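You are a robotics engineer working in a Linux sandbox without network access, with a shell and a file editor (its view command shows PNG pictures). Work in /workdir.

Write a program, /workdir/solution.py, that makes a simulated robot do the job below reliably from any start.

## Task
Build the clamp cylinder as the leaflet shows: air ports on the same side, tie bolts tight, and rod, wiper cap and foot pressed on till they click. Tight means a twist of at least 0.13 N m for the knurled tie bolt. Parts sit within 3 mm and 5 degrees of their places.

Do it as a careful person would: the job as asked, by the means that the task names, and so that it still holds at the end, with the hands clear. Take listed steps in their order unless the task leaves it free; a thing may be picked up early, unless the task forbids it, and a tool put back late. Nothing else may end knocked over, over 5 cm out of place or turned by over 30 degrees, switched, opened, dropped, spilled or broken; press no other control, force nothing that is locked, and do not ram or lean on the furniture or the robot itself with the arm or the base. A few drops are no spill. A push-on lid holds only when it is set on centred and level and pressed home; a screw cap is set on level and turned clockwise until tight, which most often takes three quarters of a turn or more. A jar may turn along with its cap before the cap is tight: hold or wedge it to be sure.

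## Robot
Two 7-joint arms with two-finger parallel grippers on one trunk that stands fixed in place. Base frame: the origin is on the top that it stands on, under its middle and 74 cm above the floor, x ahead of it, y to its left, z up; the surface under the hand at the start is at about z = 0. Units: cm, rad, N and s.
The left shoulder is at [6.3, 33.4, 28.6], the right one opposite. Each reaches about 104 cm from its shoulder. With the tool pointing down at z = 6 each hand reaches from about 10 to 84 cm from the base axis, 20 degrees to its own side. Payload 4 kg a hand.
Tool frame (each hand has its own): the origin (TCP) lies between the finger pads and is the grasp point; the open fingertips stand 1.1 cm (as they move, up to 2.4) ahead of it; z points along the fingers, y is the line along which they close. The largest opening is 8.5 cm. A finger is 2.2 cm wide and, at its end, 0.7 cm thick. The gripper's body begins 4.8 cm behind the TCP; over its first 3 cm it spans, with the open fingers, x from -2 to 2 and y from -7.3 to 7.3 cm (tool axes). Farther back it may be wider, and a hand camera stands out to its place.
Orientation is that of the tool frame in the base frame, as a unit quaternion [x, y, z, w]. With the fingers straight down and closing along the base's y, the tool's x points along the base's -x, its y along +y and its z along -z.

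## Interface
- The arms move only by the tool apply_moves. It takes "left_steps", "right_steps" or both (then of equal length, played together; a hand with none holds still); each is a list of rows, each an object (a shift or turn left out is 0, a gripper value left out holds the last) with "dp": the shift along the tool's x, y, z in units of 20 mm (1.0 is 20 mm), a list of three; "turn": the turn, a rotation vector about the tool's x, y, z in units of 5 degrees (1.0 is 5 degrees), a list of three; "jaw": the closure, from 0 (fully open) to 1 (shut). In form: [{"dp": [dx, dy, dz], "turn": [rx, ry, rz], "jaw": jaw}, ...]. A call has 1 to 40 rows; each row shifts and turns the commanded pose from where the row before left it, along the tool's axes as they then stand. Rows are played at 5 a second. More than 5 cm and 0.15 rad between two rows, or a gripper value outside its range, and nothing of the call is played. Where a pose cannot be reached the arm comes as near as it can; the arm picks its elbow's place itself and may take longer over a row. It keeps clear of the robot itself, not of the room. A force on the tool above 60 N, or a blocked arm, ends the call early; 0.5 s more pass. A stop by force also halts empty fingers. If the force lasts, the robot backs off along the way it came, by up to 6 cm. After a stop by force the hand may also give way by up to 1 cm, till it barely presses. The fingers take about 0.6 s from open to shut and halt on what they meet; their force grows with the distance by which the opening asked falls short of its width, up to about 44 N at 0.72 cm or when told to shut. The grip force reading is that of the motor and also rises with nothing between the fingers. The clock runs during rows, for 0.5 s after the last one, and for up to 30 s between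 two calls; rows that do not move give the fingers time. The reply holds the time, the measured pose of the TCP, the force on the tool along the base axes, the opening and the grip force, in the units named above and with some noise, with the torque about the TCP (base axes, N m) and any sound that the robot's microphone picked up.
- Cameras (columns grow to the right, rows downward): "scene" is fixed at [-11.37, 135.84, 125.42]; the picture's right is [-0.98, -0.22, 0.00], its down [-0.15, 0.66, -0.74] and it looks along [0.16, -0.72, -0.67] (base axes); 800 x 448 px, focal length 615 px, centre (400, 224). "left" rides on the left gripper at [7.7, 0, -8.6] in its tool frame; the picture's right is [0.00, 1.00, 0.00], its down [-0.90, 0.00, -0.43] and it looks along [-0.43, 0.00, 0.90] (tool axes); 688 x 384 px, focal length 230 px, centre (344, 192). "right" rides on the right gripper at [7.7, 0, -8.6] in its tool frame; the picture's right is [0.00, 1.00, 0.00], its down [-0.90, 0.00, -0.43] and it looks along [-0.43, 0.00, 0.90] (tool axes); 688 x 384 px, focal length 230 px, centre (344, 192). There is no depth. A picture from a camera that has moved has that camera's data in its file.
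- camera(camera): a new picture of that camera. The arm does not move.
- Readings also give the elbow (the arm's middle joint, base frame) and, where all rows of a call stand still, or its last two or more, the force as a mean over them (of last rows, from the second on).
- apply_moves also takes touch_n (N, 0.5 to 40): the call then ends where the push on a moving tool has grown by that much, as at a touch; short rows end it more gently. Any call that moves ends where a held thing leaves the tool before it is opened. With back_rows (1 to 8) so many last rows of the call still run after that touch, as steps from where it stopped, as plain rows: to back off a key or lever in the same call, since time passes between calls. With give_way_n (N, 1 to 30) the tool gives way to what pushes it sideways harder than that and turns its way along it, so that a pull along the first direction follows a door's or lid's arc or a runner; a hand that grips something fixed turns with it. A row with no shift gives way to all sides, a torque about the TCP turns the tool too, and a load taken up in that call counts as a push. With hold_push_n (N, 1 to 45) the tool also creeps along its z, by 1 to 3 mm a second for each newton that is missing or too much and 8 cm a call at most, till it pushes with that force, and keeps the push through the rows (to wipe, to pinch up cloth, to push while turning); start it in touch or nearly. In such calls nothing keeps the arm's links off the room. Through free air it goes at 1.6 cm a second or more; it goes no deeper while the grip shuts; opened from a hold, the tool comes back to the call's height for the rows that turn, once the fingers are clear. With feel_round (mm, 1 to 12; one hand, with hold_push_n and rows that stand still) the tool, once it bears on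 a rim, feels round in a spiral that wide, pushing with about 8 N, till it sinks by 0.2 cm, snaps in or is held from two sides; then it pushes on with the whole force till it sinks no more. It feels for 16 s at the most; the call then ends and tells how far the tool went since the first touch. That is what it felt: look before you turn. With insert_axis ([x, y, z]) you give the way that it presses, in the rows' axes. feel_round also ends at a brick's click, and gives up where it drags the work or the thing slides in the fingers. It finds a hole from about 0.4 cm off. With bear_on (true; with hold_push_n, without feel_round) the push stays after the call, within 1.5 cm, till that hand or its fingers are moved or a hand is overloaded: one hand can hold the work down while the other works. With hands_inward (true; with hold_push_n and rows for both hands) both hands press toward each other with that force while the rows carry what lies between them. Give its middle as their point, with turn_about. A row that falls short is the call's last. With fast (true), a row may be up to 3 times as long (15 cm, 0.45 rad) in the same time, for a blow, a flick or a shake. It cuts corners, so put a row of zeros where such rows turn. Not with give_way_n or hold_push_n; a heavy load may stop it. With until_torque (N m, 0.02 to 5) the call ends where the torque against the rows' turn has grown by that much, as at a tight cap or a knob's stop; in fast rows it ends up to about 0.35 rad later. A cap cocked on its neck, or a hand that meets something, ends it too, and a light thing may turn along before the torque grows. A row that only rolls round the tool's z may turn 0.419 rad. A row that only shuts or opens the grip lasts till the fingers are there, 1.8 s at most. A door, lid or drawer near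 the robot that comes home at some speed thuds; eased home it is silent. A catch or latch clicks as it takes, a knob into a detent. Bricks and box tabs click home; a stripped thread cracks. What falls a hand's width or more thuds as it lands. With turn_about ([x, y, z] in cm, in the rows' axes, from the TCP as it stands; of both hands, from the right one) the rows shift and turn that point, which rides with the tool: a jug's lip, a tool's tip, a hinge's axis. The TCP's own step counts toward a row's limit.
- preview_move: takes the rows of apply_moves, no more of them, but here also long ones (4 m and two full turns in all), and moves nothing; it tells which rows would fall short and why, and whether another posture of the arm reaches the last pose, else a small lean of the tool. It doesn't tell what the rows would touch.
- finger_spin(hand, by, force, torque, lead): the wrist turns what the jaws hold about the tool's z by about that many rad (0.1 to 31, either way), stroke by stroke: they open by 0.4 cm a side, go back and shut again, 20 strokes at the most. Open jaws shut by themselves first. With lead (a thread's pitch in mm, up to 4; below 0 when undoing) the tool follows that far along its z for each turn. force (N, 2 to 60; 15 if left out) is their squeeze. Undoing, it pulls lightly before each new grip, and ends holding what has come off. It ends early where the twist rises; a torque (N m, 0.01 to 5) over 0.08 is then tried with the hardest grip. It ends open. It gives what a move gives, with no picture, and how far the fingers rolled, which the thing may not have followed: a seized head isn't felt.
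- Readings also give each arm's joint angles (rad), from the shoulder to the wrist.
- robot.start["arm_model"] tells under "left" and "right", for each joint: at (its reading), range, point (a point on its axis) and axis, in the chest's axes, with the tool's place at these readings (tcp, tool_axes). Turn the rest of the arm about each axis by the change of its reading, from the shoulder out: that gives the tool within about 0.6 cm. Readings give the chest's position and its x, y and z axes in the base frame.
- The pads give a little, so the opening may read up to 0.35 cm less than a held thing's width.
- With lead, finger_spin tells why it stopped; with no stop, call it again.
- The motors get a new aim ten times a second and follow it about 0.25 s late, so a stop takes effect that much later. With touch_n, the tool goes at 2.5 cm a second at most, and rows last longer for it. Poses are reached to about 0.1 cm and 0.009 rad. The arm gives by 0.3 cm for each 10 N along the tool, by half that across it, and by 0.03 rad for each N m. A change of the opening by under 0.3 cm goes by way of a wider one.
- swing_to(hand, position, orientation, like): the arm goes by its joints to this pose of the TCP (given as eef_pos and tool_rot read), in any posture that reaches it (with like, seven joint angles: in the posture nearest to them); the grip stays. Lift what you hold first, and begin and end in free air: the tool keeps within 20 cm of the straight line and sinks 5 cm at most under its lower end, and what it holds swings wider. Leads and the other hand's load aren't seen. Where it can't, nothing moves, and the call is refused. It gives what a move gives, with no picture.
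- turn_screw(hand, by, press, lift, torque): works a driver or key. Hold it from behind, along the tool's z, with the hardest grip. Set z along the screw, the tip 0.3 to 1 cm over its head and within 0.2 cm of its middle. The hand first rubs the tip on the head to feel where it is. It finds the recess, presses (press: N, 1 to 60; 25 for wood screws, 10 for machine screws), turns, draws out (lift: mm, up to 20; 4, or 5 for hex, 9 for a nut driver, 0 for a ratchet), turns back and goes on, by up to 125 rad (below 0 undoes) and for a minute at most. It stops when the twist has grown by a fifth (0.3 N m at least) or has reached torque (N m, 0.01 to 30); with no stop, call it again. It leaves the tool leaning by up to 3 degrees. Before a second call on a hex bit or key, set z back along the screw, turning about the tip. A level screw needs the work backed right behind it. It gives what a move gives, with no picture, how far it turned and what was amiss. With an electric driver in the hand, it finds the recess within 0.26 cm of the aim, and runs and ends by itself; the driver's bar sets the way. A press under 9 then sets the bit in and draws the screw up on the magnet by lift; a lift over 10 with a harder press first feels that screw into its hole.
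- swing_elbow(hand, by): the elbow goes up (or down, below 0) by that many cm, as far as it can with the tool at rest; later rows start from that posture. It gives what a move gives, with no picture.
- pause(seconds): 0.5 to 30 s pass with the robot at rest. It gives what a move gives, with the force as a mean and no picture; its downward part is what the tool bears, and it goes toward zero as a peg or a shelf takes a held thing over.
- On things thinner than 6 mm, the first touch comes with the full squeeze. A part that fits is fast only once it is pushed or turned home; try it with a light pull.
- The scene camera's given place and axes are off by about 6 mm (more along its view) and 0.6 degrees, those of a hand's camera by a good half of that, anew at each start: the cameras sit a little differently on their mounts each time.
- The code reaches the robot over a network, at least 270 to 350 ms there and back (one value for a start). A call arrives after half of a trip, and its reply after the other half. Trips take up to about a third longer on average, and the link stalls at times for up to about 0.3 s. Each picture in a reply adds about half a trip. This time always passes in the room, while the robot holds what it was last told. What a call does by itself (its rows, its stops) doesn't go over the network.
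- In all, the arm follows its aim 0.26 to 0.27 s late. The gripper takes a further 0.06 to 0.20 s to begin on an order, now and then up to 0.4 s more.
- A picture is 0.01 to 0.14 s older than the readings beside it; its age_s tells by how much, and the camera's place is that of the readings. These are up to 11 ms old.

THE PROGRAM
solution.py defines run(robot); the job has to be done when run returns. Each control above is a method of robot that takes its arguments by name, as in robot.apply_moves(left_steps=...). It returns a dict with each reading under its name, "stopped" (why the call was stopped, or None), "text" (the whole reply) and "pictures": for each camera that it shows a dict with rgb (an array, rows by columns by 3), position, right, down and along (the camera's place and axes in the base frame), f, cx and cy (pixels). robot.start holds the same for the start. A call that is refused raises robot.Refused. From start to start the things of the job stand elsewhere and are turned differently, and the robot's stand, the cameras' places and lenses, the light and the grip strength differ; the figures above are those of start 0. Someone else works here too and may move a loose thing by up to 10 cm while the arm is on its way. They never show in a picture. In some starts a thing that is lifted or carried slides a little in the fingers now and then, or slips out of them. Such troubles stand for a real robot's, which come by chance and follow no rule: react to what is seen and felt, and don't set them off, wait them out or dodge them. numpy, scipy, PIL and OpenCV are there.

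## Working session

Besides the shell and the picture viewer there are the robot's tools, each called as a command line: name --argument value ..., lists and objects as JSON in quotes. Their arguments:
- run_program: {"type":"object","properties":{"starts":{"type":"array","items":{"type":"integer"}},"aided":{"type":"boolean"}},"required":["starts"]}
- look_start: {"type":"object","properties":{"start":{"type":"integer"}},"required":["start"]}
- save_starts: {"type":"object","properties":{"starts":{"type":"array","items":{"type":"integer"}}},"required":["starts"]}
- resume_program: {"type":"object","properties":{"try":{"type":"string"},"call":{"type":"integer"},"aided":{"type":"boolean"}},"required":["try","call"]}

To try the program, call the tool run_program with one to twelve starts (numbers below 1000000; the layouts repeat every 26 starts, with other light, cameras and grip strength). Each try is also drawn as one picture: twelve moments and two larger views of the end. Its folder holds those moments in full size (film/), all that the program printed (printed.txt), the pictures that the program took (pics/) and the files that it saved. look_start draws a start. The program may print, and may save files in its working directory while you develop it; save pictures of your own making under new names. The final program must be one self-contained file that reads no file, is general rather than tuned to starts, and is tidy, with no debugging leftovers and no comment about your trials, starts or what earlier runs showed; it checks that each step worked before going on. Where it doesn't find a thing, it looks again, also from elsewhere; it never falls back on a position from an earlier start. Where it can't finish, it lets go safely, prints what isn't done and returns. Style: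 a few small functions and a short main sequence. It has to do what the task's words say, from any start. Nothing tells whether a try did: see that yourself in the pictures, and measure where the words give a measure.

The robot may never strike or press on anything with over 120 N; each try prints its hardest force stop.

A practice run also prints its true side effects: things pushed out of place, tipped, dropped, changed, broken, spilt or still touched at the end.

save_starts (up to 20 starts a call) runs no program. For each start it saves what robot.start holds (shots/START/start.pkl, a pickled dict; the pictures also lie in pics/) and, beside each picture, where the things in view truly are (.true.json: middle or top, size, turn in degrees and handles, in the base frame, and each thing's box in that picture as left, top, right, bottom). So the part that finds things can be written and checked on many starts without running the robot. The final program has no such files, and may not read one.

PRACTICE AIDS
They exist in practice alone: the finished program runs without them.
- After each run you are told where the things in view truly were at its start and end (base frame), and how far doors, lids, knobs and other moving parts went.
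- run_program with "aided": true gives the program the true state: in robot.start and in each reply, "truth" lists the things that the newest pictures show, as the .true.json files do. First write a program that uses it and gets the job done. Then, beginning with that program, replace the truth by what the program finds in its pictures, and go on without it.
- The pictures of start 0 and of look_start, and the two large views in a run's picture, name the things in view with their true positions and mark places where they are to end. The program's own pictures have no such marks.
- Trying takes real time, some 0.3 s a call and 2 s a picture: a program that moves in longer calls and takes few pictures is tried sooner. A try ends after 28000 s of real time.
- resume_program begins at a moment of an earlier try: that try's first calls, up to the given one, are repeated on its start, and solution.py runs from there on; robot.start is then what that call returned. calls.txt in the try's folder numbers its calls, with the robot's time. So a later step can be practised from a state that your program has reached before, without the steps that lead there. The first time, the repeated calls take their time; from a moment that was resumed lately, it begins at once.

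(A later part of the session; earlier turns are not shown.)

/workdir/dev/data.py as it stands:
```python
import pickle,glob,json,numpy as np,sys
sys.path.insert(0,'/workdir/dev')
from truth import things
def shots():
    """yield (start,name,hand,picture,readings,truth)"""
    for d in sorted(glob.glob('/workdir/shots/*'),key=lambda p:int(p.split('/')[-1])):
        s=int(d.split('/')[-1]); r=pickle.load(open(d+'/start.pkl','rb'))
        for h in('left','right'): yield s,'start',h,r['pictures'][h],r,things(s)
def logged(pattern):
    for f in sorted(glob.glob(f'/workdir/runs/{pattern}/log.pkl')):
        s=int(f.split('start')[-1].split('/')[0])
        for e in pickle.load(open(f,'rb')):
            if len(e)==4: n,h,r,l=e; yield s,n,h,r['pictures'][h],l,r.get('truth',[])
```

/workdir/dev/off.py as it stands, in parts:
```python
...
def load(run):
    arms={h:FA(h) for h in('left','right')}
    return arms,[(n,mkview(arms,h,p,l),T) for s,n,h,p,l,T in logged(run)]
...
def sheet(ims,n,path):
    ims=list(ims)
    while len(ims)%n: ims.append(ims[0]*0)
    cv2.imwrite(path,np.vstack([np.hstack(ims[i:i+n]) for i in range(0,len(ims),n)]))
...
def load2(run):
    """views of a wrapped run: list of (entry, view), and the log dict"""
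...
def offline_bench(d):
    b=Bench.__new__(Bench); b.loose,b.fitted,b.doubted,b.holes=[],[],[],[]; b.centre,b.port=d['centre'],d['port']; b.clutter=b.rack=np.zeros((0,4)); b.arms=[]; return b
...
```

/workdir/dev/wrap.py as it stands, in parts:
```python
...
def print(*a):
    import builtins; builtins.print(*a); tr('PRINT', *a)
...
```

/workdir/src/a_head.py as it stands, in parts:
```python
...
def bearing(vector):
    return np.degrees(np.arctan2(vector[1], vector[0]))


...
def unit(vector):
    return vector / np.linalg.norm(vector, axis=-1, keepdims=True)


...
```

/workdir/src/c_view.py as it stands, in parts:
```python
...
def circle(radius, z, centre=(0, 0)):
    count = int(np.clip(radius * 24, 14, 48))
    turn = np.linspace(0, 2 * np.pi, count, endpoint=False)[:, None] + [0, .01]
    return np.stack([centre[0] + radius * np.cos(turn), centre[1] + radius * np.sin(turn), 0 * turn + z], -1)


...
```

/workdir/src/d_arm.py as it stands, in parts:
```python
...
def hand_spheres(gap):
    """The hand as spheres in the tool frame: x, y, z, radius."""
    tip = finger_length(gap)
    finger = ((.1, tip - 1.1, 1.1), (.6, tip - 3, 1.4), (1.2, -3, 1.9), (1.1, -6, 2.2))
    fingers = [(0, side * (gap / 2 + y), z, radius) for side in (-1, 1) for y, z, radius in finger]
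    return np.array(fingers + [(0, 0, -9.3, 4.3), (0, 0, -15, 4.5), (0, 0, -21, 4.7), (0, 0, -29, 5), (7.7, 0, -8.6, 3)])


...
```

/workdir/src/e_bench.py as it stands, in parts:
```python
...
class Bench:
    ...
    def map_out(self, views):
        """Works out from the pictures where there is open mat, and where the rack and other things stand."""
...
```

```bash
cd /workdir; cat > tmp/t1.py <<'E'
exec(open('/workdir/dev/off.py').read())
L,d=load2('020_start8')
idx=[i for i,e in enumerate(L) if e['kind']=='bronze bush' and e['tag']=='approach']
ims=[cv2.resize(L[i]['view'].rgb[...,::-1].astype(np.uint8),(516,288)) for i in (idx[0],idx[-1])]
sheet(ims,2,'tmp/o.png')
print([(t['name'],t['centre'],t['yaw'],t.get('size')) for e in L[:12] for t in e['truth'] if t['name']=='leaflet'][:1])
b=offline_bench(d); b.map_out([e['view'] for e in L[:12]])
c=b.clutter; c=c[(abs(c[:,1]-19.3)<1)&(c[:,0]>35)&(c[:,0]<56)]; print(c)
print([(round(bearing(Rot.from_quat(L[i]['quat']).apply([0,1,0]))-90),L[i]['pos']) for i in idx])
E
python3 tmp/t1.py
```

```text
[]
[[48.4 18.8  0.8  4. ]
 [50.  18.8  0.8  8. ]
 [51.6 18.8  0.8 12. ]
 [53.2 18.8  0.8 16. ]
 [54.8 18.8  0.8 20. ]]
[(-150, array([39.75, 15.05, 10.81])), (-120, array([39.47, 15.48, 14.74]))]
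```

View /workdir/tmp/o.png

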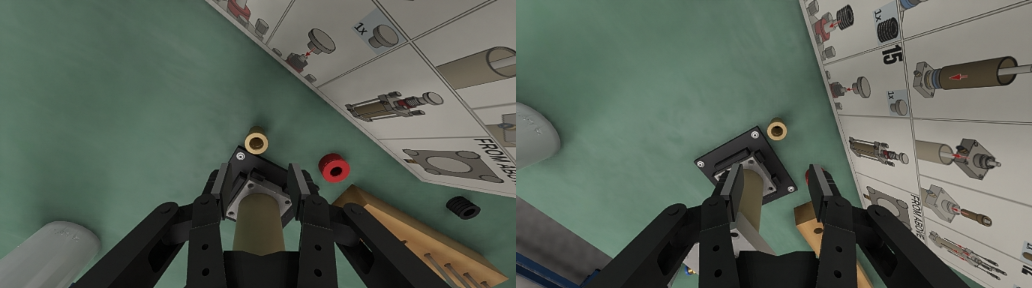

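```bash
cd /workdir; cat > tmp/t1.py <<'E'
exec(open('/workdir/dev/off.py').read())
ims=[]
for n in range(26):
    s=pickle.load(open(f'shots/{n}/start.pkl','rb')); p=s['pictures']['scene']
    A=np.array([p['right'],p['down'],p['along']]); E=np.array(p['position'])
    for h in ('left','right'):
        pos=np.array(s[h+'_eef_pos']); R=Rot.from_quat(s[h+'_tool_rot'])
        loc=lambda q:(q-E)@A.T
        c=loc(pos+R.apply([0,0,-12])); u=c[:2]/c[2]*p['f']+[p['cx'],p['cy']]
        side=abs(A[2]@R.apply([0,1,0]))
        if 60<u[0]<740 and 70<u[1]<400: ims.append((side/c[2],n,h,c,u,pos,R,p,A,E))
ims.sort(key=lambda t:-t[0]); out=[]
for _,n,h,c,u,pos,R,p,A,E in ims[:4]:
    w=19*p['f']/c[2]; px=380; k=2*w/px
    im=cv2.warpAffine(np.asarray(p['rgb']),np.float32([[k,0,u[0]-w],[0,k,u[1]-w]]),(px,px),flags=cv2.WARP_INVERSE_MAP|cv2.INTER_CUBIC)[...,::-1].copy()
    for sp in hand_spheres(8.5)[8:]:
        q=(pos+R.apply(sp[:3])-E)@A.T; uu=(q[:2]/q[2]*p['f']+[p['cx'],p['cy']]-u+w)/k
        cv2.circle(im,(int(uu[0]),int(uu[1])),int(sp[3]*p['f']/q[2]/k),(0,0,255),1)
    out.append(im[:,50:330]); print(n,h,R.inv().apply(unit(pos-E)))
sheet(out,4,'tmp/o.png')
E
python3 tmp/t1.py
```

```text
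20 right [-0.57  0.27  0.78]
23 right [-0.71  0.27  0.65]
5 right [-0.6   0.27  0.75]
18 right [-0.65  0.21  0.73]
```

View /workdir/tmp/o.png

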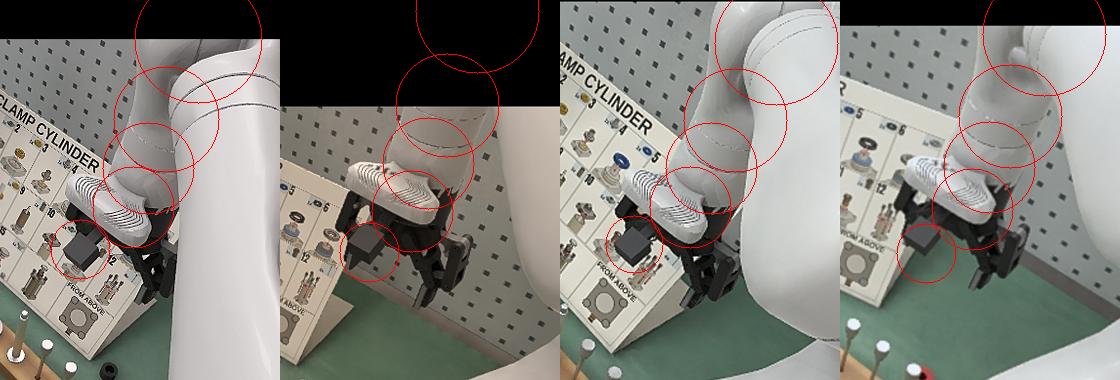

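```bash
cd /workdir && ls && wc -l src/*.py
```

```text
dev
old
pics
runs
shots
solution.py
src
start0
tmp
   50 src/a_head.py
  122 src/b_parts.py
  378 src/c_view.py
  218 src/d_arm.py
  235 src/e_bench.py
  505 src/f_steps.py
   84 src/g_main.py
 1592 total
```

```bash
cd /workdir && cat src/a_head.py src/b_parts.py
```

```text
"""Assembles the clamp cylinder with two arms and their hand cameras. Lengths in cm, angles in degrees."""
from contextlib import suppress
from dataclasses import dataclass, field, replace
from functools import partial
from itertools import product

import cv2
import numpy as np
from scipy import ndimage
from scipy.spatial.transform import Rotation as Rot

UP = np.array([0.0, 0.0, 1.0])


class Failure(Exception):
    """The job can't be finished."""


class Setback(Failure):
    """A step did not work as planned; it may be tried again."""


def wrap(angle):
    return (angle + 180) % 360 - 180


def heading(angle):
    return np.array([np.cos(np.radians(angle)), np.sin(np.radians(angle)), 0.0])


def bearing(vector):
    return np.degrees(np.arctan2(vector[1], vector[0]))


def about(axis, angle):
    return Rot.from_euler(axis, angle, degrees=True)


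def unit(vector):
    return vector / np.linalg.norm(vector, axis=-1, keepdims=True)


def at_height(point, z):
    return np.array([point[0], point[1], z], float)


def apart(a, b):
    return np.hypot(a[0] - b[0], a[1] - b[1])


# ---------------------------------------------------------------- the parts

@dataclass(frozen=True)
class Kind:
    """A kind of part. Heights are counted from its bottom."""
    name: str
    tubes: tuple            # its shape as tubes: inner radius, outer radius, bottom, top
    marks: tuple            # rings of colour seen from above: colours, height, inner radius, outer radius, share
    width: float            # where it is gripped
    tips: float             # height of the fingertips in that grip
    racked: float = None    # height at which it waits in the rack

    @property
    def bulk(self):
        """Cylinders that hold it: radius, bottom, top."""
        return [tube[1:] for tube in self.tubes] + [(5.1, 0, 2.2)] * (self is FRONT_CAP)

    @property
    def radius(self):
        return max(self.bulk)[0]

    @property
    def height(self):
        return max(tube[3] for tube in self.tubes)

    @property
    def belly(self):
        """Its widest stretch that the fingers can hold in any pose: width and height."""
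        _, outer, bottom, top = max(self.tubes, key=lambda tube: tube[1] * (tube[3] - tube[2] > .5))
        return 2 * outer, (bottom + top) / 2

    @property
    def colours(self):
        return self.marks[0][0].replace('metal', 'steel')

    @property
    def rest(self):
        return self.racked or 0.0

    @property
    def sunk(self):
        """The height below which it is hidden where it waits."""
        return -1 if self.racked is None else RACK_TOP - .1

    @property
    def marks_at_rest(self):
        return [(colours, z + self.rest, *ring) for colours, z, *ring in self.marks]


def ring_kind(name, colour, inner, outer, height, tips):
    marks = [(colour, height, inner + .2, outer - .1, .8), ('mat', height, outer + .4, outer + 1, .6)]
    if inner > 1:
        marks.append(('mat', height / 2, 0, .6, .5))
    return Kind(name, ((inner, outer, 0, height),), tuple(marks), 2 * outer, tips)


BUFFER = ring_kind('yellow buffer', 'yellow', .78, 1.8, .97, .4)
SEAL = ring_kind('blue piston seal', 'blue', 1.26, 2.47, .8, .12)
GUIDE_RING = ring_kind('black guide ring', 'black', 1.26, 2.4, .8, .12)
PLATE = ring_kind('piston plate', 'metal', 1.27, 2.43, .8, .12)
WIPER = ring_kind('red wiper cap', 'red', .76, 1.7, 1.85, .6)
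BOOT = Kind('dust boot', ((.78, 1.35, 0, 2.0),),
            (('black', 2.0, 0, 1.25, .85), ('black', 1.0, 0, 1.1, .85), ('mat', 1.5, 2.0, 2.6, .8)), 2.7, .5)
PISTON = Kind('piston', ((0, .65, 0, 1.6), (0, 2.43, 1.6, 2.4), (.53, 1.2, 2.4, 4.8)),
              (('metal', 2.4, 1.2, 2.2, .8), ('mat wood', 2.4, 2.9, 3.5, .6)), 2.4, 2.9, racked=2.4)
ROD = Kind('piston rod', ((0, .45, 0, 1.4), (0, 1.5, 1.4, 1.8), (0, .7, 1.8, 13.85), (0, .45, 13.85, 15.22)),
           (('metal', 1.8, .8, 1.4, .6), ('metal', 15.0, 0, .5, .6), ('wood', 1.4, 1.9, 2.4, .6)), 1.4, 11.8, racked=2.6)
BARREL = Kind('cylinder barrel', ((2.56, 2.8, 0, 10.03),),
              (('olive', 10, 0, 2.7, .8), ('olive', 3, 0, 2.4, .8), ('mat', 10, 3.4, 4, .5)), 5.6, 8.5)
FRONT_CAP = Kind('front end cap', ((1.0, 1.35, 2.2, 3.9),),
                 (('metal', 2.2, 2.2, 3.3, .8), ('mat', 2.2, 5.2, 5.8, .6)), 3.4, 2.5)
BUSH = Kind('bronze bush', ((.76, .95, 0, 2.4), (.76, 1.3, 2.4, 3.22)),
            (('bronze glare', 3.2, .7, 1.2, .7), ('mat', 3.2, 1.8, 2.4, .7)), 2.6, 2.55)
BOLT = Kind('knurled tie bolt', ((0, .3, 0, 12.5), (0, .55, 12.5, 13.5), (0, .87, 13.5, 15.36)),
            (('metal', 15.4, 0, .7, .8), ('mat wood', 15.4, 1.3, 1.8, .6), ('wood', 4, .5, 1.4, .55)), 1.8, 13.9, racked=0.0)
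FOOT = Kind('clamp foot', ((0, 1.0, 0, 1.45), (0, 2.07, 1.85, 2.68)),
            (('metal', 2.7, 0, .9, .85), ('metal', 2.7, .9, 1.9, .85), ('mat', 2.7, 2.6, 3.2, .7)), 4.2, 1.5)
KIT = {BUFFER: 2, PISTON: 1, SEAL: 1, GUIDE_RING: 1, PLATE: 1, ROD: 1, BARREL: 1, FRONT_CAP: 1, BUSH: 1, BOLT: 4,
       WIPER: 1, BOOT: 1, FOOT: 1}
FIXTURE_MARKS = (('metal', 2.6, 2.2, 3.3, .8), ('black', 1.5, 5.0, 5.8, .7))
HOLE_PITCH = 2.75
RACK_TOP = 4.0
RING = np.array([heading(angle)[:2] for angle in range(0, 360, 20)])


@dataclass(eq=False)
class Part:
    """A part: the middle of its bottom, the way that its air port faces, and its axis from bottom to top."""
    kind: Kind
    pos: np.ndarray
    port: float = 0.0
    axis: np.ndarray = field(default_factory=UP.copy)
    unsure: bool = False    # whether it may have fallen over

    def at(self, height):
        return self.pos + height * self.axis

    @property
    def top(self):
        return self.pos[2] + self.kind.height

    @property
    def rims(self):
        """For each cylinder of its bulk, points round the two ends."""
        ring = RING @ np.linalg.svd([self.axis])[2][1:]
        return np.array([np.vstack([self.at(bottom) + radius * ring, self.at(top) + radius * ring])
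                         for radius, bottom, top in self.kind.bulk])

    @property
    def spheres(self):
        """A few spheres that hold it: x, y, z, radius."""
        radius = self.kind.radius
        return np.array([(*self.at(z), radius) for z in np.linspace(radius, max(self.kind.height - radius, radius), 3)])

    @property
    def posts(self):
        """The room that it takes, as upright posts: x, y, radius, top."""
        lean = np.hypot(*self.axis[:2])
        return [(*self.at(z)[:2], radius, self.at(z)[2] + radius * lean) for radius, bottom, top in self.kind.bulk
                for z in np.linspace(top, bottom, 1 + int((top - bottom) * lean / 1.5))]
```

```bash
cd /workdir && cat src/d_arm.py src/e_bench.py
```

```text
# ---------------------------------------------------------------- the arms

GAPS = (0, 1.26, 2.52, 3.82, 5.13, 6.87, 8.52)
JAWS = (1, .85, .7, .55, .4, .2, 0)
FINGER_LENGTHS = (2.4, 2.44, 2.39, 2.27, 2.07, 1.68, 1.08)
FINGER_WIDTH = 2.2
UPPER_ARM, FOREARM, WRIST_LENGTH = 42.2, 31.4, 31
NEAR_REACH, FAR_REACH = 25.2, 71
WRIST_RANGE = 150
WALL_ROOM = 7
TILTS = (-62, 37)
ROW_LENGTH, ROW_TURN = 4.5, 8


def jaw(gap):
    return float(np.interp(gap, GAPS, JAWS))


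def finger_length(gap):
    """How far the fingertips stand ahead of the TCP."""
    return np.interp(gap, GAPS, FINGER_LENGTHS)


def pointing(yaw, tilt=0):
    """The tool pointing down with its camera looking toward yaw; tilt leans it to the camera's side."""
    return Rot.from_euler('ZY', [yaw, 180 - tilt], degrees=True)


def hand_spheres(gap):
    """The hand as spheres in the tool frame: x, y, z, radius."""
    tip = finger_length(gap)
    finger = ((.1, tip - 1.1, 1.1), (.6, tip - 3, 1.4), (1.2, -3, 1.9), (1.1, -6, 2.2))
    fingers = [(0, side * (gap / 2 + y), z, radius) for side in (-1, 1) for y, z, radius in finger]
    return np.array(fingers + [(0, 0, -9.3, 4.3), (0, 0, -15, 4.5), (0, 0, -21, 4.7), (0, 0, -29, 5), (7.7, 0, -8.6, 3)])


def line(start, end, length=ROW_LENGTH, angle=ROW_TURN):
    """The poses from one pose to another, in steps of at most this length and angle."""
    shift, turn = end[0] - start[0], (start[1].inv() * end[1]).as_rotvec()
    count = int(np.ceil(max(np.linalg.norm(shift) / length, np.degrees(np.linalg.norm(turn)) / angle, 1)))
    return [(start[0] + shift * k, start[1] * Rot.from_rotvec(turn * k)) for k in np.arange(1, count + 1) / count]


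class Arm:
    """One arm. Of a part that it carries, hold is the bottom in the tool frame; at the tilt slant it is upright."""

    def __init__(self, robot, side, readings):
        self.robot, self.side, self.readings = robot, side, readings
        self.outward = 1 if side == 'left' else -1
        self.shoulder = np.array([6.3, 33.4 * self.outward, 28.6])
        self.aim, self.clicked = self.rot, False
        self.edges = (-np.inf, np.inf, np.inf)
        self.part = self.hold = self.slant = self.width = None
        picture, to_tool = robot.start['pictures'][side], self.rot.inv()
        axes = Rot.from_matrix(np.transpose([picture[axis] for axis in ('right', 'down', 'along')]))
        self.mount = np.r_[(to_tool * axes).as_rotvec(), to_tool.apply(picture['position'] - self.pos)]

    pos = property(lambda self: np.array(self.readings[self.side + '_eef_pos'], float))
    rot = property(lambda self: Rot.from_quat(self.readings[self.side + '_tool_rot']))
    gap = property(lambda self: self.readings[self.side + '_finger_gap'])
    joints = property(lambda self: np.degrees(self.readings[self.side + '_joint angles']))
    elbow = property(lambda self: np.array(self.readings[self.side + '_elbow']))
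    tangled = property(lambda self: np.abs(self.joints[[2, 4]]).max() > 100)
    yaw = property(lambda self: bearing(self.rot.apply([0, 1, 0])) - 90)
    tilt = property(lambda self: np.degrees(np.arcsin(-self.rot.apply([1, 0, 0])[2])))
    bottom = property(lambda self: self.pos + self.rot.apply(self.hold))

    def load(self, pos, rot):
        """The held part as it lies with the hand in this pose."""
        return Part(self.part.kind, pos + rot.apply(self.hold), axis=rot.apply(pointing(0, self.slant).inv().apply(UP)))

    def winding(self, pos, yaw):
        """How far the wrist is turned from the middle of its range in this pose."""
        return wrap(yaw - bearing(pos - self.shoulder) - 180)

    def wrist(self, pos, rot):
        """Where the wrist is in this pose, from the shoulder."""
        return pos - rot.apply([0, 0, WRIST_LENGTH]) - self.shoulder

    def rise(self, pos, rot):
        """How steeply the upper arm stands in this pose with the elbow up; over 90 it leans back."""
        wrist = self.wrist(pos, rot)
        length = np.linalg.norm(wrist)
        bend = np.arccos(min((UPPER_ARM ** 2 + length ** 2 - FOREARM ** 2) / (2 * UPPER_ARM * length), 1))
        return np.degrees(np.arcsin(wrist[2] / length) + bend)

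    def skeleton(self, pos, rot):
        """Where TCP, camera, wrist and elbow are in this pose with the elbow up."""
        wrist, rise = self.wrist(pos, rot), heading(self.rise(pos, rot))
        elbow = UPPER_ARM * at_height(rise[0] * heading(bearing(wrist)), rise[1])
        return pos, pos + rot.apply(self.mount[3:]), self.shoulder + wrist, self.shoulder + elbow

    def wrist_bend(self, pos, rot):
        """How the hand is bent against the forearm in this pose: 1 is at right angles downward, below 0 is back."""
        *_, wrist, elbow = self.skeleton(pos, rot)
        return np.cross(unit(wrist - elbow), unit(pos - wrist)) @ heading(bearing(wrist - self.shoulder) + 90)

    def leeway(self, *points):
        """How far these points stay from the right, left and far edges of the bench, where walls may stand."""
        right, left, far = self.edges
        return min(min(y - right, left - y, far - x) for x, y, _ in points)

    def reaches(self, pos, rot):
        near_enough = NEAR_REACH <= np.linalg.norm(self.wrist(pos, rot)) <= FAR_REACH
        return near_enough and self.leeway(*self.skeleton(pos, rot)) > WALL_ROOM

    def arc(self, pos, yaw, tilt):
        """Level poses round the shoulder from the present pose to this one, within the range of the wrist."""
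        wound = -self.outward * (self.joints[4] + self.joints[6])
        wound += wrap(self.winding(self.pos, self.yaw) - wound)
        start = np.array([apart(self.pos, self.shoulder), bearing(self.pos - self.shoulder), wound, self.tilt])
        end = np.array([apart(pos, self.shoulder), bearing(pos - self.shoulder), self.winding(pos, yaw), tilt])
        out, swing, wind, lean = end - start
        length = np.hypot(out, np.radians(swing) * max(start[0], end[0]))
        count = int(max(length / ROW_LENGTH, np.hypot(swing + wind, lean) / ROW_TURN)) + 2
        radii, azimuths, winds, tilts = np.linspace(start, end, count).T
        overhang = WRIST_LENGTH * np.sin(np.radians(tilts)) * np.cos(np.radians(winds))
        radii += (np.linspace(*overhang[[0, -1]], count) - overhang).clip(0)
        return [(at_height(self.shoulder + radius * heading(azimuth), 0), pointing(azimuth + 180 + wound, leaning))
                for radius, azimuth, wound, leaning in zip(radii, azimuths, winds, tilts)]

    def rows(self, poses):
        return [{'dp': (rot.inv().apply(next_pos - pos) / 2).tolist(),
                 'turn': ((rot.inv() * next_rot).as_rotvec(degrees=True) / 5).tolist()}
                for (pos, rot), (next_pos, next_rot) in zip([(self.pos, self.rot)] + poses, poses)]

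    def can_follow(self, poses):
        now, *ahead = (self.leeway(*self.skeleton(*pose)) for pose in [(self.pos, self.rot)] + poses)
        if min(ahead) < min(WALL_ROOM, now) - 1:
            return False
        rows = self.rows(poses[::-(len(poses) // 40 + 1)][::-1])
        try:
            return 'fall short' not in self.robot.preview_move(**{self.side + '_steps': rows})['text']
        except self.robot.Refused:
            return False

    def play(self, rows, **limits):
        """Plays rows, and tells whether they ran to their end without meeting the given limit."""
        for first in range(0, len(rows), 40):
            reply = self.robot.apply_moves(**{self.side + '_steps': rows[first:first + 40]}, **limits)
            self.readings.update(reply)
            self.clicked |= 'snap' in str(reply.get('heard'))
            if self.part and (self.gap < self.width - .8 or 'left the tool' in str(reply['stopped'])):
                part = self.part
                part.pos, part.axis, part.unsure = at_height(self.bottom, part.kind.rest), UP, True
                with suppress(Setback):
                    self.let_go()
                raise Setback(f'the {part.kind.name} slipped out of the fingers')
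            if reply['stopped'] and not limits:
                raise Setback(reply['stopped'])
            if reply['stopped']:
                return False
        return True

    def move(self, pos, step=ROW_LENGTH, gap=None, **limits):
        rows = self.rows(line((self.pos, self.rot), (pos, self.aim), step))
        if gap is not None:
            rows[0]['jaw'] = jaw(gap)
        return self.play(rows, **limits)

    def raise_elbow(self):
        """Brings a wandering elbow back over the line from the shoulder to the wrist."""
        astray = np.linalg.norm(self.elbow - self.skeleton(self.pos, self.rot)[-1]) > 9
        if astray or abs(self.joints[2]) > 20 and self.rise(self.pos, self.rot) < 85:
            with suppress(self.robot.Refused):
                self.readings.update(self.robot.swing_elbow(hand=self.side, by=30))

    def follow(self, poses):
        """Goes through the poses in strides so short that the elbow can't wander as far as a wall."""
        self.raise_elbow()
        while poses:
            stride = int(np.clip(self.leeway(self.elbow) / 3, 3, 15))
            self.play(self.rows(poses[:stride] + poses[:stride][-1:]))
            self.raise_elbow()
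            poses = poses[stride:]

    def unwind(self):
        """Takes a plain posture high over the bench: elbow up and wrist in the middle of its range."""
        spots = [at_height(self.shoulder + 44 * heading(azimuth), 36) for azimuth in range(-50, 51, 10)]
        spot = min(spots, key=lambda spot: apart(spot, self.pos) + 3 * max(15 - self.leeway(spot), 0))
        self.aim, azimuth = self.rot, bearing(spot - self.shoulder)
        low, high = (at_height(self.pos, max(self.pos[2], z)) for z in (24, 36))
        for corner in [high] if self.reaches(high, self.aim) else [low, spot]:
            self.move(corner)
        with suppress(self.robot.Refused):
            self.readings.update(self.robot.swing_to(
                hand=self.side, position=spot.tolist(), orientation=pointing(azimuth + 180).as_quat().tolist(),
                like=[-self.outward * float(np.radians(azimuth)), .3, 0, 1.4, 0, 1.4, 0]))
        self.aim = self.rot

    def settle(self, pos, tolerance=.08):
        """Takes out the small error that a move has left."""
        for _ in range(3):
            if np.abs(pos - self.pos).max() > 1:
                raise Setback('the hand did not get where it should')
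            if np.abs(pos - self.pos).max() > tolerance:
                self.move(pos)

    def lower(self, point, step, touch):
        """Brings the held part over the point, then down to it or till it touches; gives the height reached."""
        end = point - self.aim.apply(self.hold), self.aim
        over = at_height(end[0], self.pos[2]), self.aim
        if apart(over[0], self.pos) > 1.5:
            raise Setback('the hand is not over its goal')
        self.play(self.rows([over, over] + line(over, end, step)), touch_n=touch)
        return self.bottom[2]

    def set_gap(self, gap):
        self.play([{'jaw': jaw(gap)}])

    def let_go(self):
        self.part = None
        self.set_gap(self.width + 1.1)

    def look(self):
        return View(self, self.robot.camera(camera=self.side)['pictures'][self.side])


# ---------------------------------------------------------------- the bench

LOOKOUTS = ((48, 31, 0), (50, 31, -12), (48, 12, 0), (34, 12, 12), (27, 12, 25), (37, 31, 20))
LOOKOUT_HEIGHT = 33
ROBOT_POSTS = ((6.3, 33.4, 5, 99), (6.3, -33.4, 5, 99), (0, 0, 5.5, 11), (0, 0, 3, 99))
SIDE_ROOM, HEAD_ROOM = 2.0, 1.5
LIKELY, SURE = .45, .8


def spread_out(cells, radius):
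    return ndimage.distance_transform_edt(~cells) * CELL <= radius


def broad(cells, radius):
    """The patches of cells that are broad enough to hold a disc."""
    return spread_out(~spread_out(~cells, radius), radius)


def largest(cells):
    labels = ndimage.label(cells)[0]
    return cells & (labels == np.bincount(labels[cells], minlength=1).argmax())


def convex(cells):
    hull = cv2.convexHull(np.argwhere(cells)[:, ::-1].astype(np.int32)) if cells.any() else np.zeros((1, 2), np.int32)
    return cv2.fillConvexPoly(np.zeros(cells.shape, np.uint8), hull, 1) > 0


def cell_posts(cells, top):
    every = np.s_[::4, ::4]
    return np.dstack([GRID, np.full(cells.shape, 2 * CELL), np.broadcast_to(top, cells.shape)])[every][cells[every]]


def level_room(centres, posts):
    return np.linalg.norm(centres[:, None, :2] - posts[:, :2], axis=2) - posts[:, 2]


def crowding(posts, gap, pos, rot):
    """How badly the hand in this pose comes near to things; 0 where it has room."""
    spheres = hand_spheres(gap)
    centres = pos + rot.apply(spheres[:, :3])
    posts = posts[level_room(centres[-1:], posts)[0] < 32]
    room = np.hypot(level_room(centres, posts).clip(0), (centres[:, 2:] - posts[:, 3]).clip(0)) - spheres[:, 3:]
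    return ((SIDE_ROOM - room).clip(0) ** 2).sum()


class Bench:
    """What is known of the bench: the fixture, the loose and the fitted parts, and whatever else stands there."""

    def __init__(self, robot):
        readings = dict(robot.start)
        self.arms = [Arm(robot, side, readings) for side in ('left', 'right')]
        self.loose, self.fitted, self.doubted, self.holes, self.failed = [], [], [], [], []
        self.centre = self.port = self.bare = self.inside = self.open_mat = self.rack_middle = None
        self.clutter = self.rack = np.zeros((0, 4))

    def posts(self, but=None):
        parts = [post for part in self.loose + self.fitted if part is not but for post in part.posts]
        fixture = [(*self.centre[:2], 8.5, 1), (*self.centre[:2], 5, 3)] if self.centre is not None else []
        return np.vstack([self.clutter, self.rack, *parts, *fixture])

    def obstacles(self, but=None):
        return np.vstack([self.posts(but), ROBOT_POSTS])

    def missing(self):
        kinds = [part.kind for part in self.loose + self.fitted]
        return [kind for kind, count in KIT.items() if kinds.count(kind) < count]

    def room_for(self, kind, but=None):
        """The cells in which a part of this kind may stand."""
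        taken = [cells_near(part.pos, part.kind.radius + 1) for part in self.loose if part is not but]
        return (self.open_mat if kind.racked is None else self.rack_middle) & ~np.any(taken, 0)

    def doubt(self, part, reason):
        """Forgets a part, so that it is looked for again."""
        self.loose.remove(part)
        self.doubted.append(part)
        return Setback(f'the {part.kind.name} {reason}')

    def clues(self, views, kind):
        """For each picture, the evidence for a part of this kind other than those whose places are known."""
        parts = [part for part in self.loose + self.fitted if not part.unsure]
        fixture = placed(FIXTURE_OUTLINE[:, 0] * 1.08, about('z', self.port), self.centre)
        rack = np.vstack([self.rack[:, [0, 1, 3]], self.rack[:, :3] * [1, 1, 0]])
        return {view: evidence(view, kind, parts, fixture[None], rack[None]) for view in views}

    # ---- moving about

    def route(self, arm, pos, yaw, tilt=0):
        """The poses that take the hand over everything to pos, or to as near above it as there is room."""
        spheres, posts = hand_spheres(arm.gap), self.posts(but=arm.part)
        if arm.part:
            spheres = np.vstack([spheres, arm.load(0, Rot.identity()).spheres])
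        arc, needs, floors = arm.arc(pos, yaw, tilt), [], []
        tallest = RACK_TOP if any(part.kind is BARREL for part in self.fitted) else BARREL.height
        for place, rot in arc:
            centres = place + rot.apply(spheres[:, :3])
            lows = centres[:, 2] - spheres[:, 3] - HEAD_ROOM
            near = level_room(centres, posts) < spheres[:, 3:] + SIDE_ROOM
            needs.append(((near * posts[:, 3]).max(1, initial=0) - lows).max())
            floors.append(tallest - lows.min())
        end = max(pos[2], needs[-1])
        heights = np.maximum(ndimage.maximum_filter1d(needs, 3), floors if apart(arm.pos, pos) > 3 else 0)
        heights[[0, -1]] = np.maximum(heights[[0, -1]], [arm.pos[2], end])
        heights = np.minimum(np.maximum.accumulate(heights), np.maximum.accumulate(heights[::-1])[::-1])
        corners = [(arm.pos, arm.rot)]
        for (place, rot), z, need in zip(arc, heights, needs):
            options = sorted(np.arange(need, 60, .5), key=lambda option: abs(option - z))
            z = next((option for option in [z] + options if arm.reaches(at_height(place, option), rot)), z)
            corners.append((at_height(place, z), rot))
        corners.append((at_height(pos, end), arc[-1][1]))
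        return [pose for start, stop in zip(corners, corners[1:]) for pose in line(start, stop)]

    def travel(self, arm, pos, yaw, tilt=0):
        for _ in range(2):
            if arm.tangled and not arm.part or not arm.can_follow(self.route(arm, pos, yaw, tilt)):
                arm.unwind()
            poses, arm.aim = self.route(arm, pos, yaw, tilt), pointing(yaw, tilt)
            arm.follow(poses)
            if np.linalg.norm(arm.pos - poses[-1][0]) < .8 and (arm.aim.inv() * arm.rot).magnitude() < .05:
                return
        raise Setback(f'the {arm.side} hand could not get where it should')

    def park(self, arm):
        """Takes a hand out of the way, as far to its own side as there is bench."""
        spots = [at_height(arm.shoulder + 37 * heading(arm.outward * azimuth), 30) for azimuth in (55, 40, 25, 10, 0)]
        spot = next((spot for spot in spots if arm.leeway(spot) > 16), spots[-1])
        if np.linalg.norm(arm.pos - spot) > 5:
            self.travel(arm, spot, bearing(spot - arm.shoulder) + 180)

    def make_way(self, arm):
        self.park(self.arms[arm is self.arms[0]])

    # ---- looking round

    def look_from(self, arm, lookouts):
        views = []
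        for lookout in lookouts:
            if arm.can_follow(self.route(arm, *lookout)):
                self.travel(arm, *lookout)
                views.append(arm.look())
        return views

    def look_over(self, shift):
        """Pictures of the whole bench from above."""
        views = []
        lookouts = {arm: [(np.array([x, y * arm.outward + shift, LOOKOUT_HEIGHT]), 180, tilt) for x, y, tilt in LOOKOUTS]
                    for arm in self.arms}
        for arm in sorted(self.arms, key=lambda arm: arm.pos[1] * arm.outward):
            arm.unwind()
            self.travel(arm, *lookouts[arm][0])
        for arm in self.arms:
            views += self.look_from(arm, lookouts[arm])
        return views

    def look_round_bases(self):
        """Pictures of what the robot itself hides from above."""
        views = []
        for arm in self.arms:
            self.make_way(arm)
            for azimuth in arm.outward * np.array([-55, 35, 60, 90]):
                if arm.leeway(arm.shoulder + 40 * heading(azimuth)) > 10:
                    views += self.look_from(arm, [(at_height(arm.shoulder + 28 * heading(azimuth), 28), azimuth + 180, 22)])
        return views

    def look_at_rack(self):
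        """Pictures from over the two halves of the rack."""
        spots = [at_height(half.mean(0), 32) for half in np.array_split(self.rack[self.rack[:, 1].argsort()], 2) if len(half)]
        arm = min(self.arms, key=lambda arm: sum(apart(spot, arm.shoulder) for spot in spots))
        self.make_way(arm)
        return self.look_from(arm, [(spot, bearing(spot - arm.shoulder) + 180) for spot in spots])

    def look_at_fixture(self):
        """Close pictures of the fixture, by each hand from three sides."""
        views = []
        for arm in self.arms[::-1]:
            self.make_way(arm)
            yaws = bearing(self.centre - arm.shoulder) + 180 + np.array([-80, 0, 80])
            views += self.look_from(arm, [(self.centre + side * heading(yaw + 90) + z * UP, yaw)
                                          for yaw, side, z in zip(yaws, (-3, 0, 3), (10, 17, 10))])
        return views

    def map_out(self, views):
        """Works out from the pictures where there is open mat, and where the rack and other things stand."""
        fixture = cells_near(self.centre, 8.5)
        self.bare = ndimage.binary_opening(np.max([view.plan('mat', 0) for view in views], 0) > .4, iterations=2)
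        clutter = broad(~self.bare & ~fixture, 5.5)
        rows = np.arange(len(GRID))[:, None]
        depth = (rows - np.maximum.accumulate(rows * ~clutter)) * CELL
        rack = spread_out(convex(largest((agreed(views, [('wood', RACK_TOP, 0, .8, .7)]) > .6) & ~clutter)), .8)
        ahead, across = (GRID[..., axis].mean(1 - axis)[largest(self.bare).sum(1 - axis) * CELL > 12] for axis in (0, 1))
        for arm in self.arms:
            arm.edges = across.min(initial=-42), across.max(initial=42), ahead.max(initial=64)
        self.clutter, self.rack = cell_posts(clutter, np.minimum(2 + 2.5 * depth, 27)), cell_posts(rack, RACK_TOP)
        bases = [cells_near(post, post[2] + 2) for post in ROBOT_POSTS]
        self.inside = convex(largest(self.bare)) & ~clutter
        self.open_mat = ~np.any([spread_out(~self.inside, 1.6), rack, fixture, *bases], 0)
        self.rack_middle = ~spread_out(~rack, 2.2)

    def take_stock(self, views, least=LIKELY):
        """Works out from the pictures where the loose parts stand, from sightings with at least this score."""
        self.map_out(views)
        self.loose, sightings = [], []
        for kind in self.missing():
            for score, place in peaks(agreed(views, kind.marks_at_rest) * self.room_for(kind), .3):
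                doubts = sum(part.kind is kind and apart(part.pos, place) < 3 for part in self.doubted)
                sightings.append((score / (1 + doubts), place, kind))
        for score, place, kind in sorted(sightings, key=lambda sighting: -sighting[0]):
            clear = all(apart(place, part.pos) > kind.radius + part.kind.radius for part in self.loose)
            if score > least and clear and kind in self.missing():
                unsure = any(part.kind is kind for part in self.doubted)
                self.loose.append(Part(kind, at_height(place, kind.rest), unsure=unsure))

    def find_fixture(self, views):
        sightings = peaks(agreed(views, FIXTURE_MARKS), .5)
        if not sightings:
            raise Setback('the fixture was not found')
        self.centre = at_height(sightings[0][1], 0)
        self.take_stock(views)
        close = self.look_at_fixture()
        self.centre, yaw = calibrate(close + views, *square_pose(close[1], FIXTURE_OUTLINE, self.centre, 1.2))
        self.port = port_side(close, self.centre, yaw)

    def survey(self, shift=0):
        """Finds the fixture, if it is not known yet, and the parts that stand ready; gives the pictures."""
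        views = self.look_over(shift)
        if self.port is None:
            self.find_fixture(views)
        self.take_stock(views, SURE)
        if any(kind.racked is not None for kind in self.missing()):
            views += self.look_at_rack()
        if any(kind.racked is None for kind in self.missing()):
            views += self.look_round_bases()
        self.take_stock(views)
        return views
```

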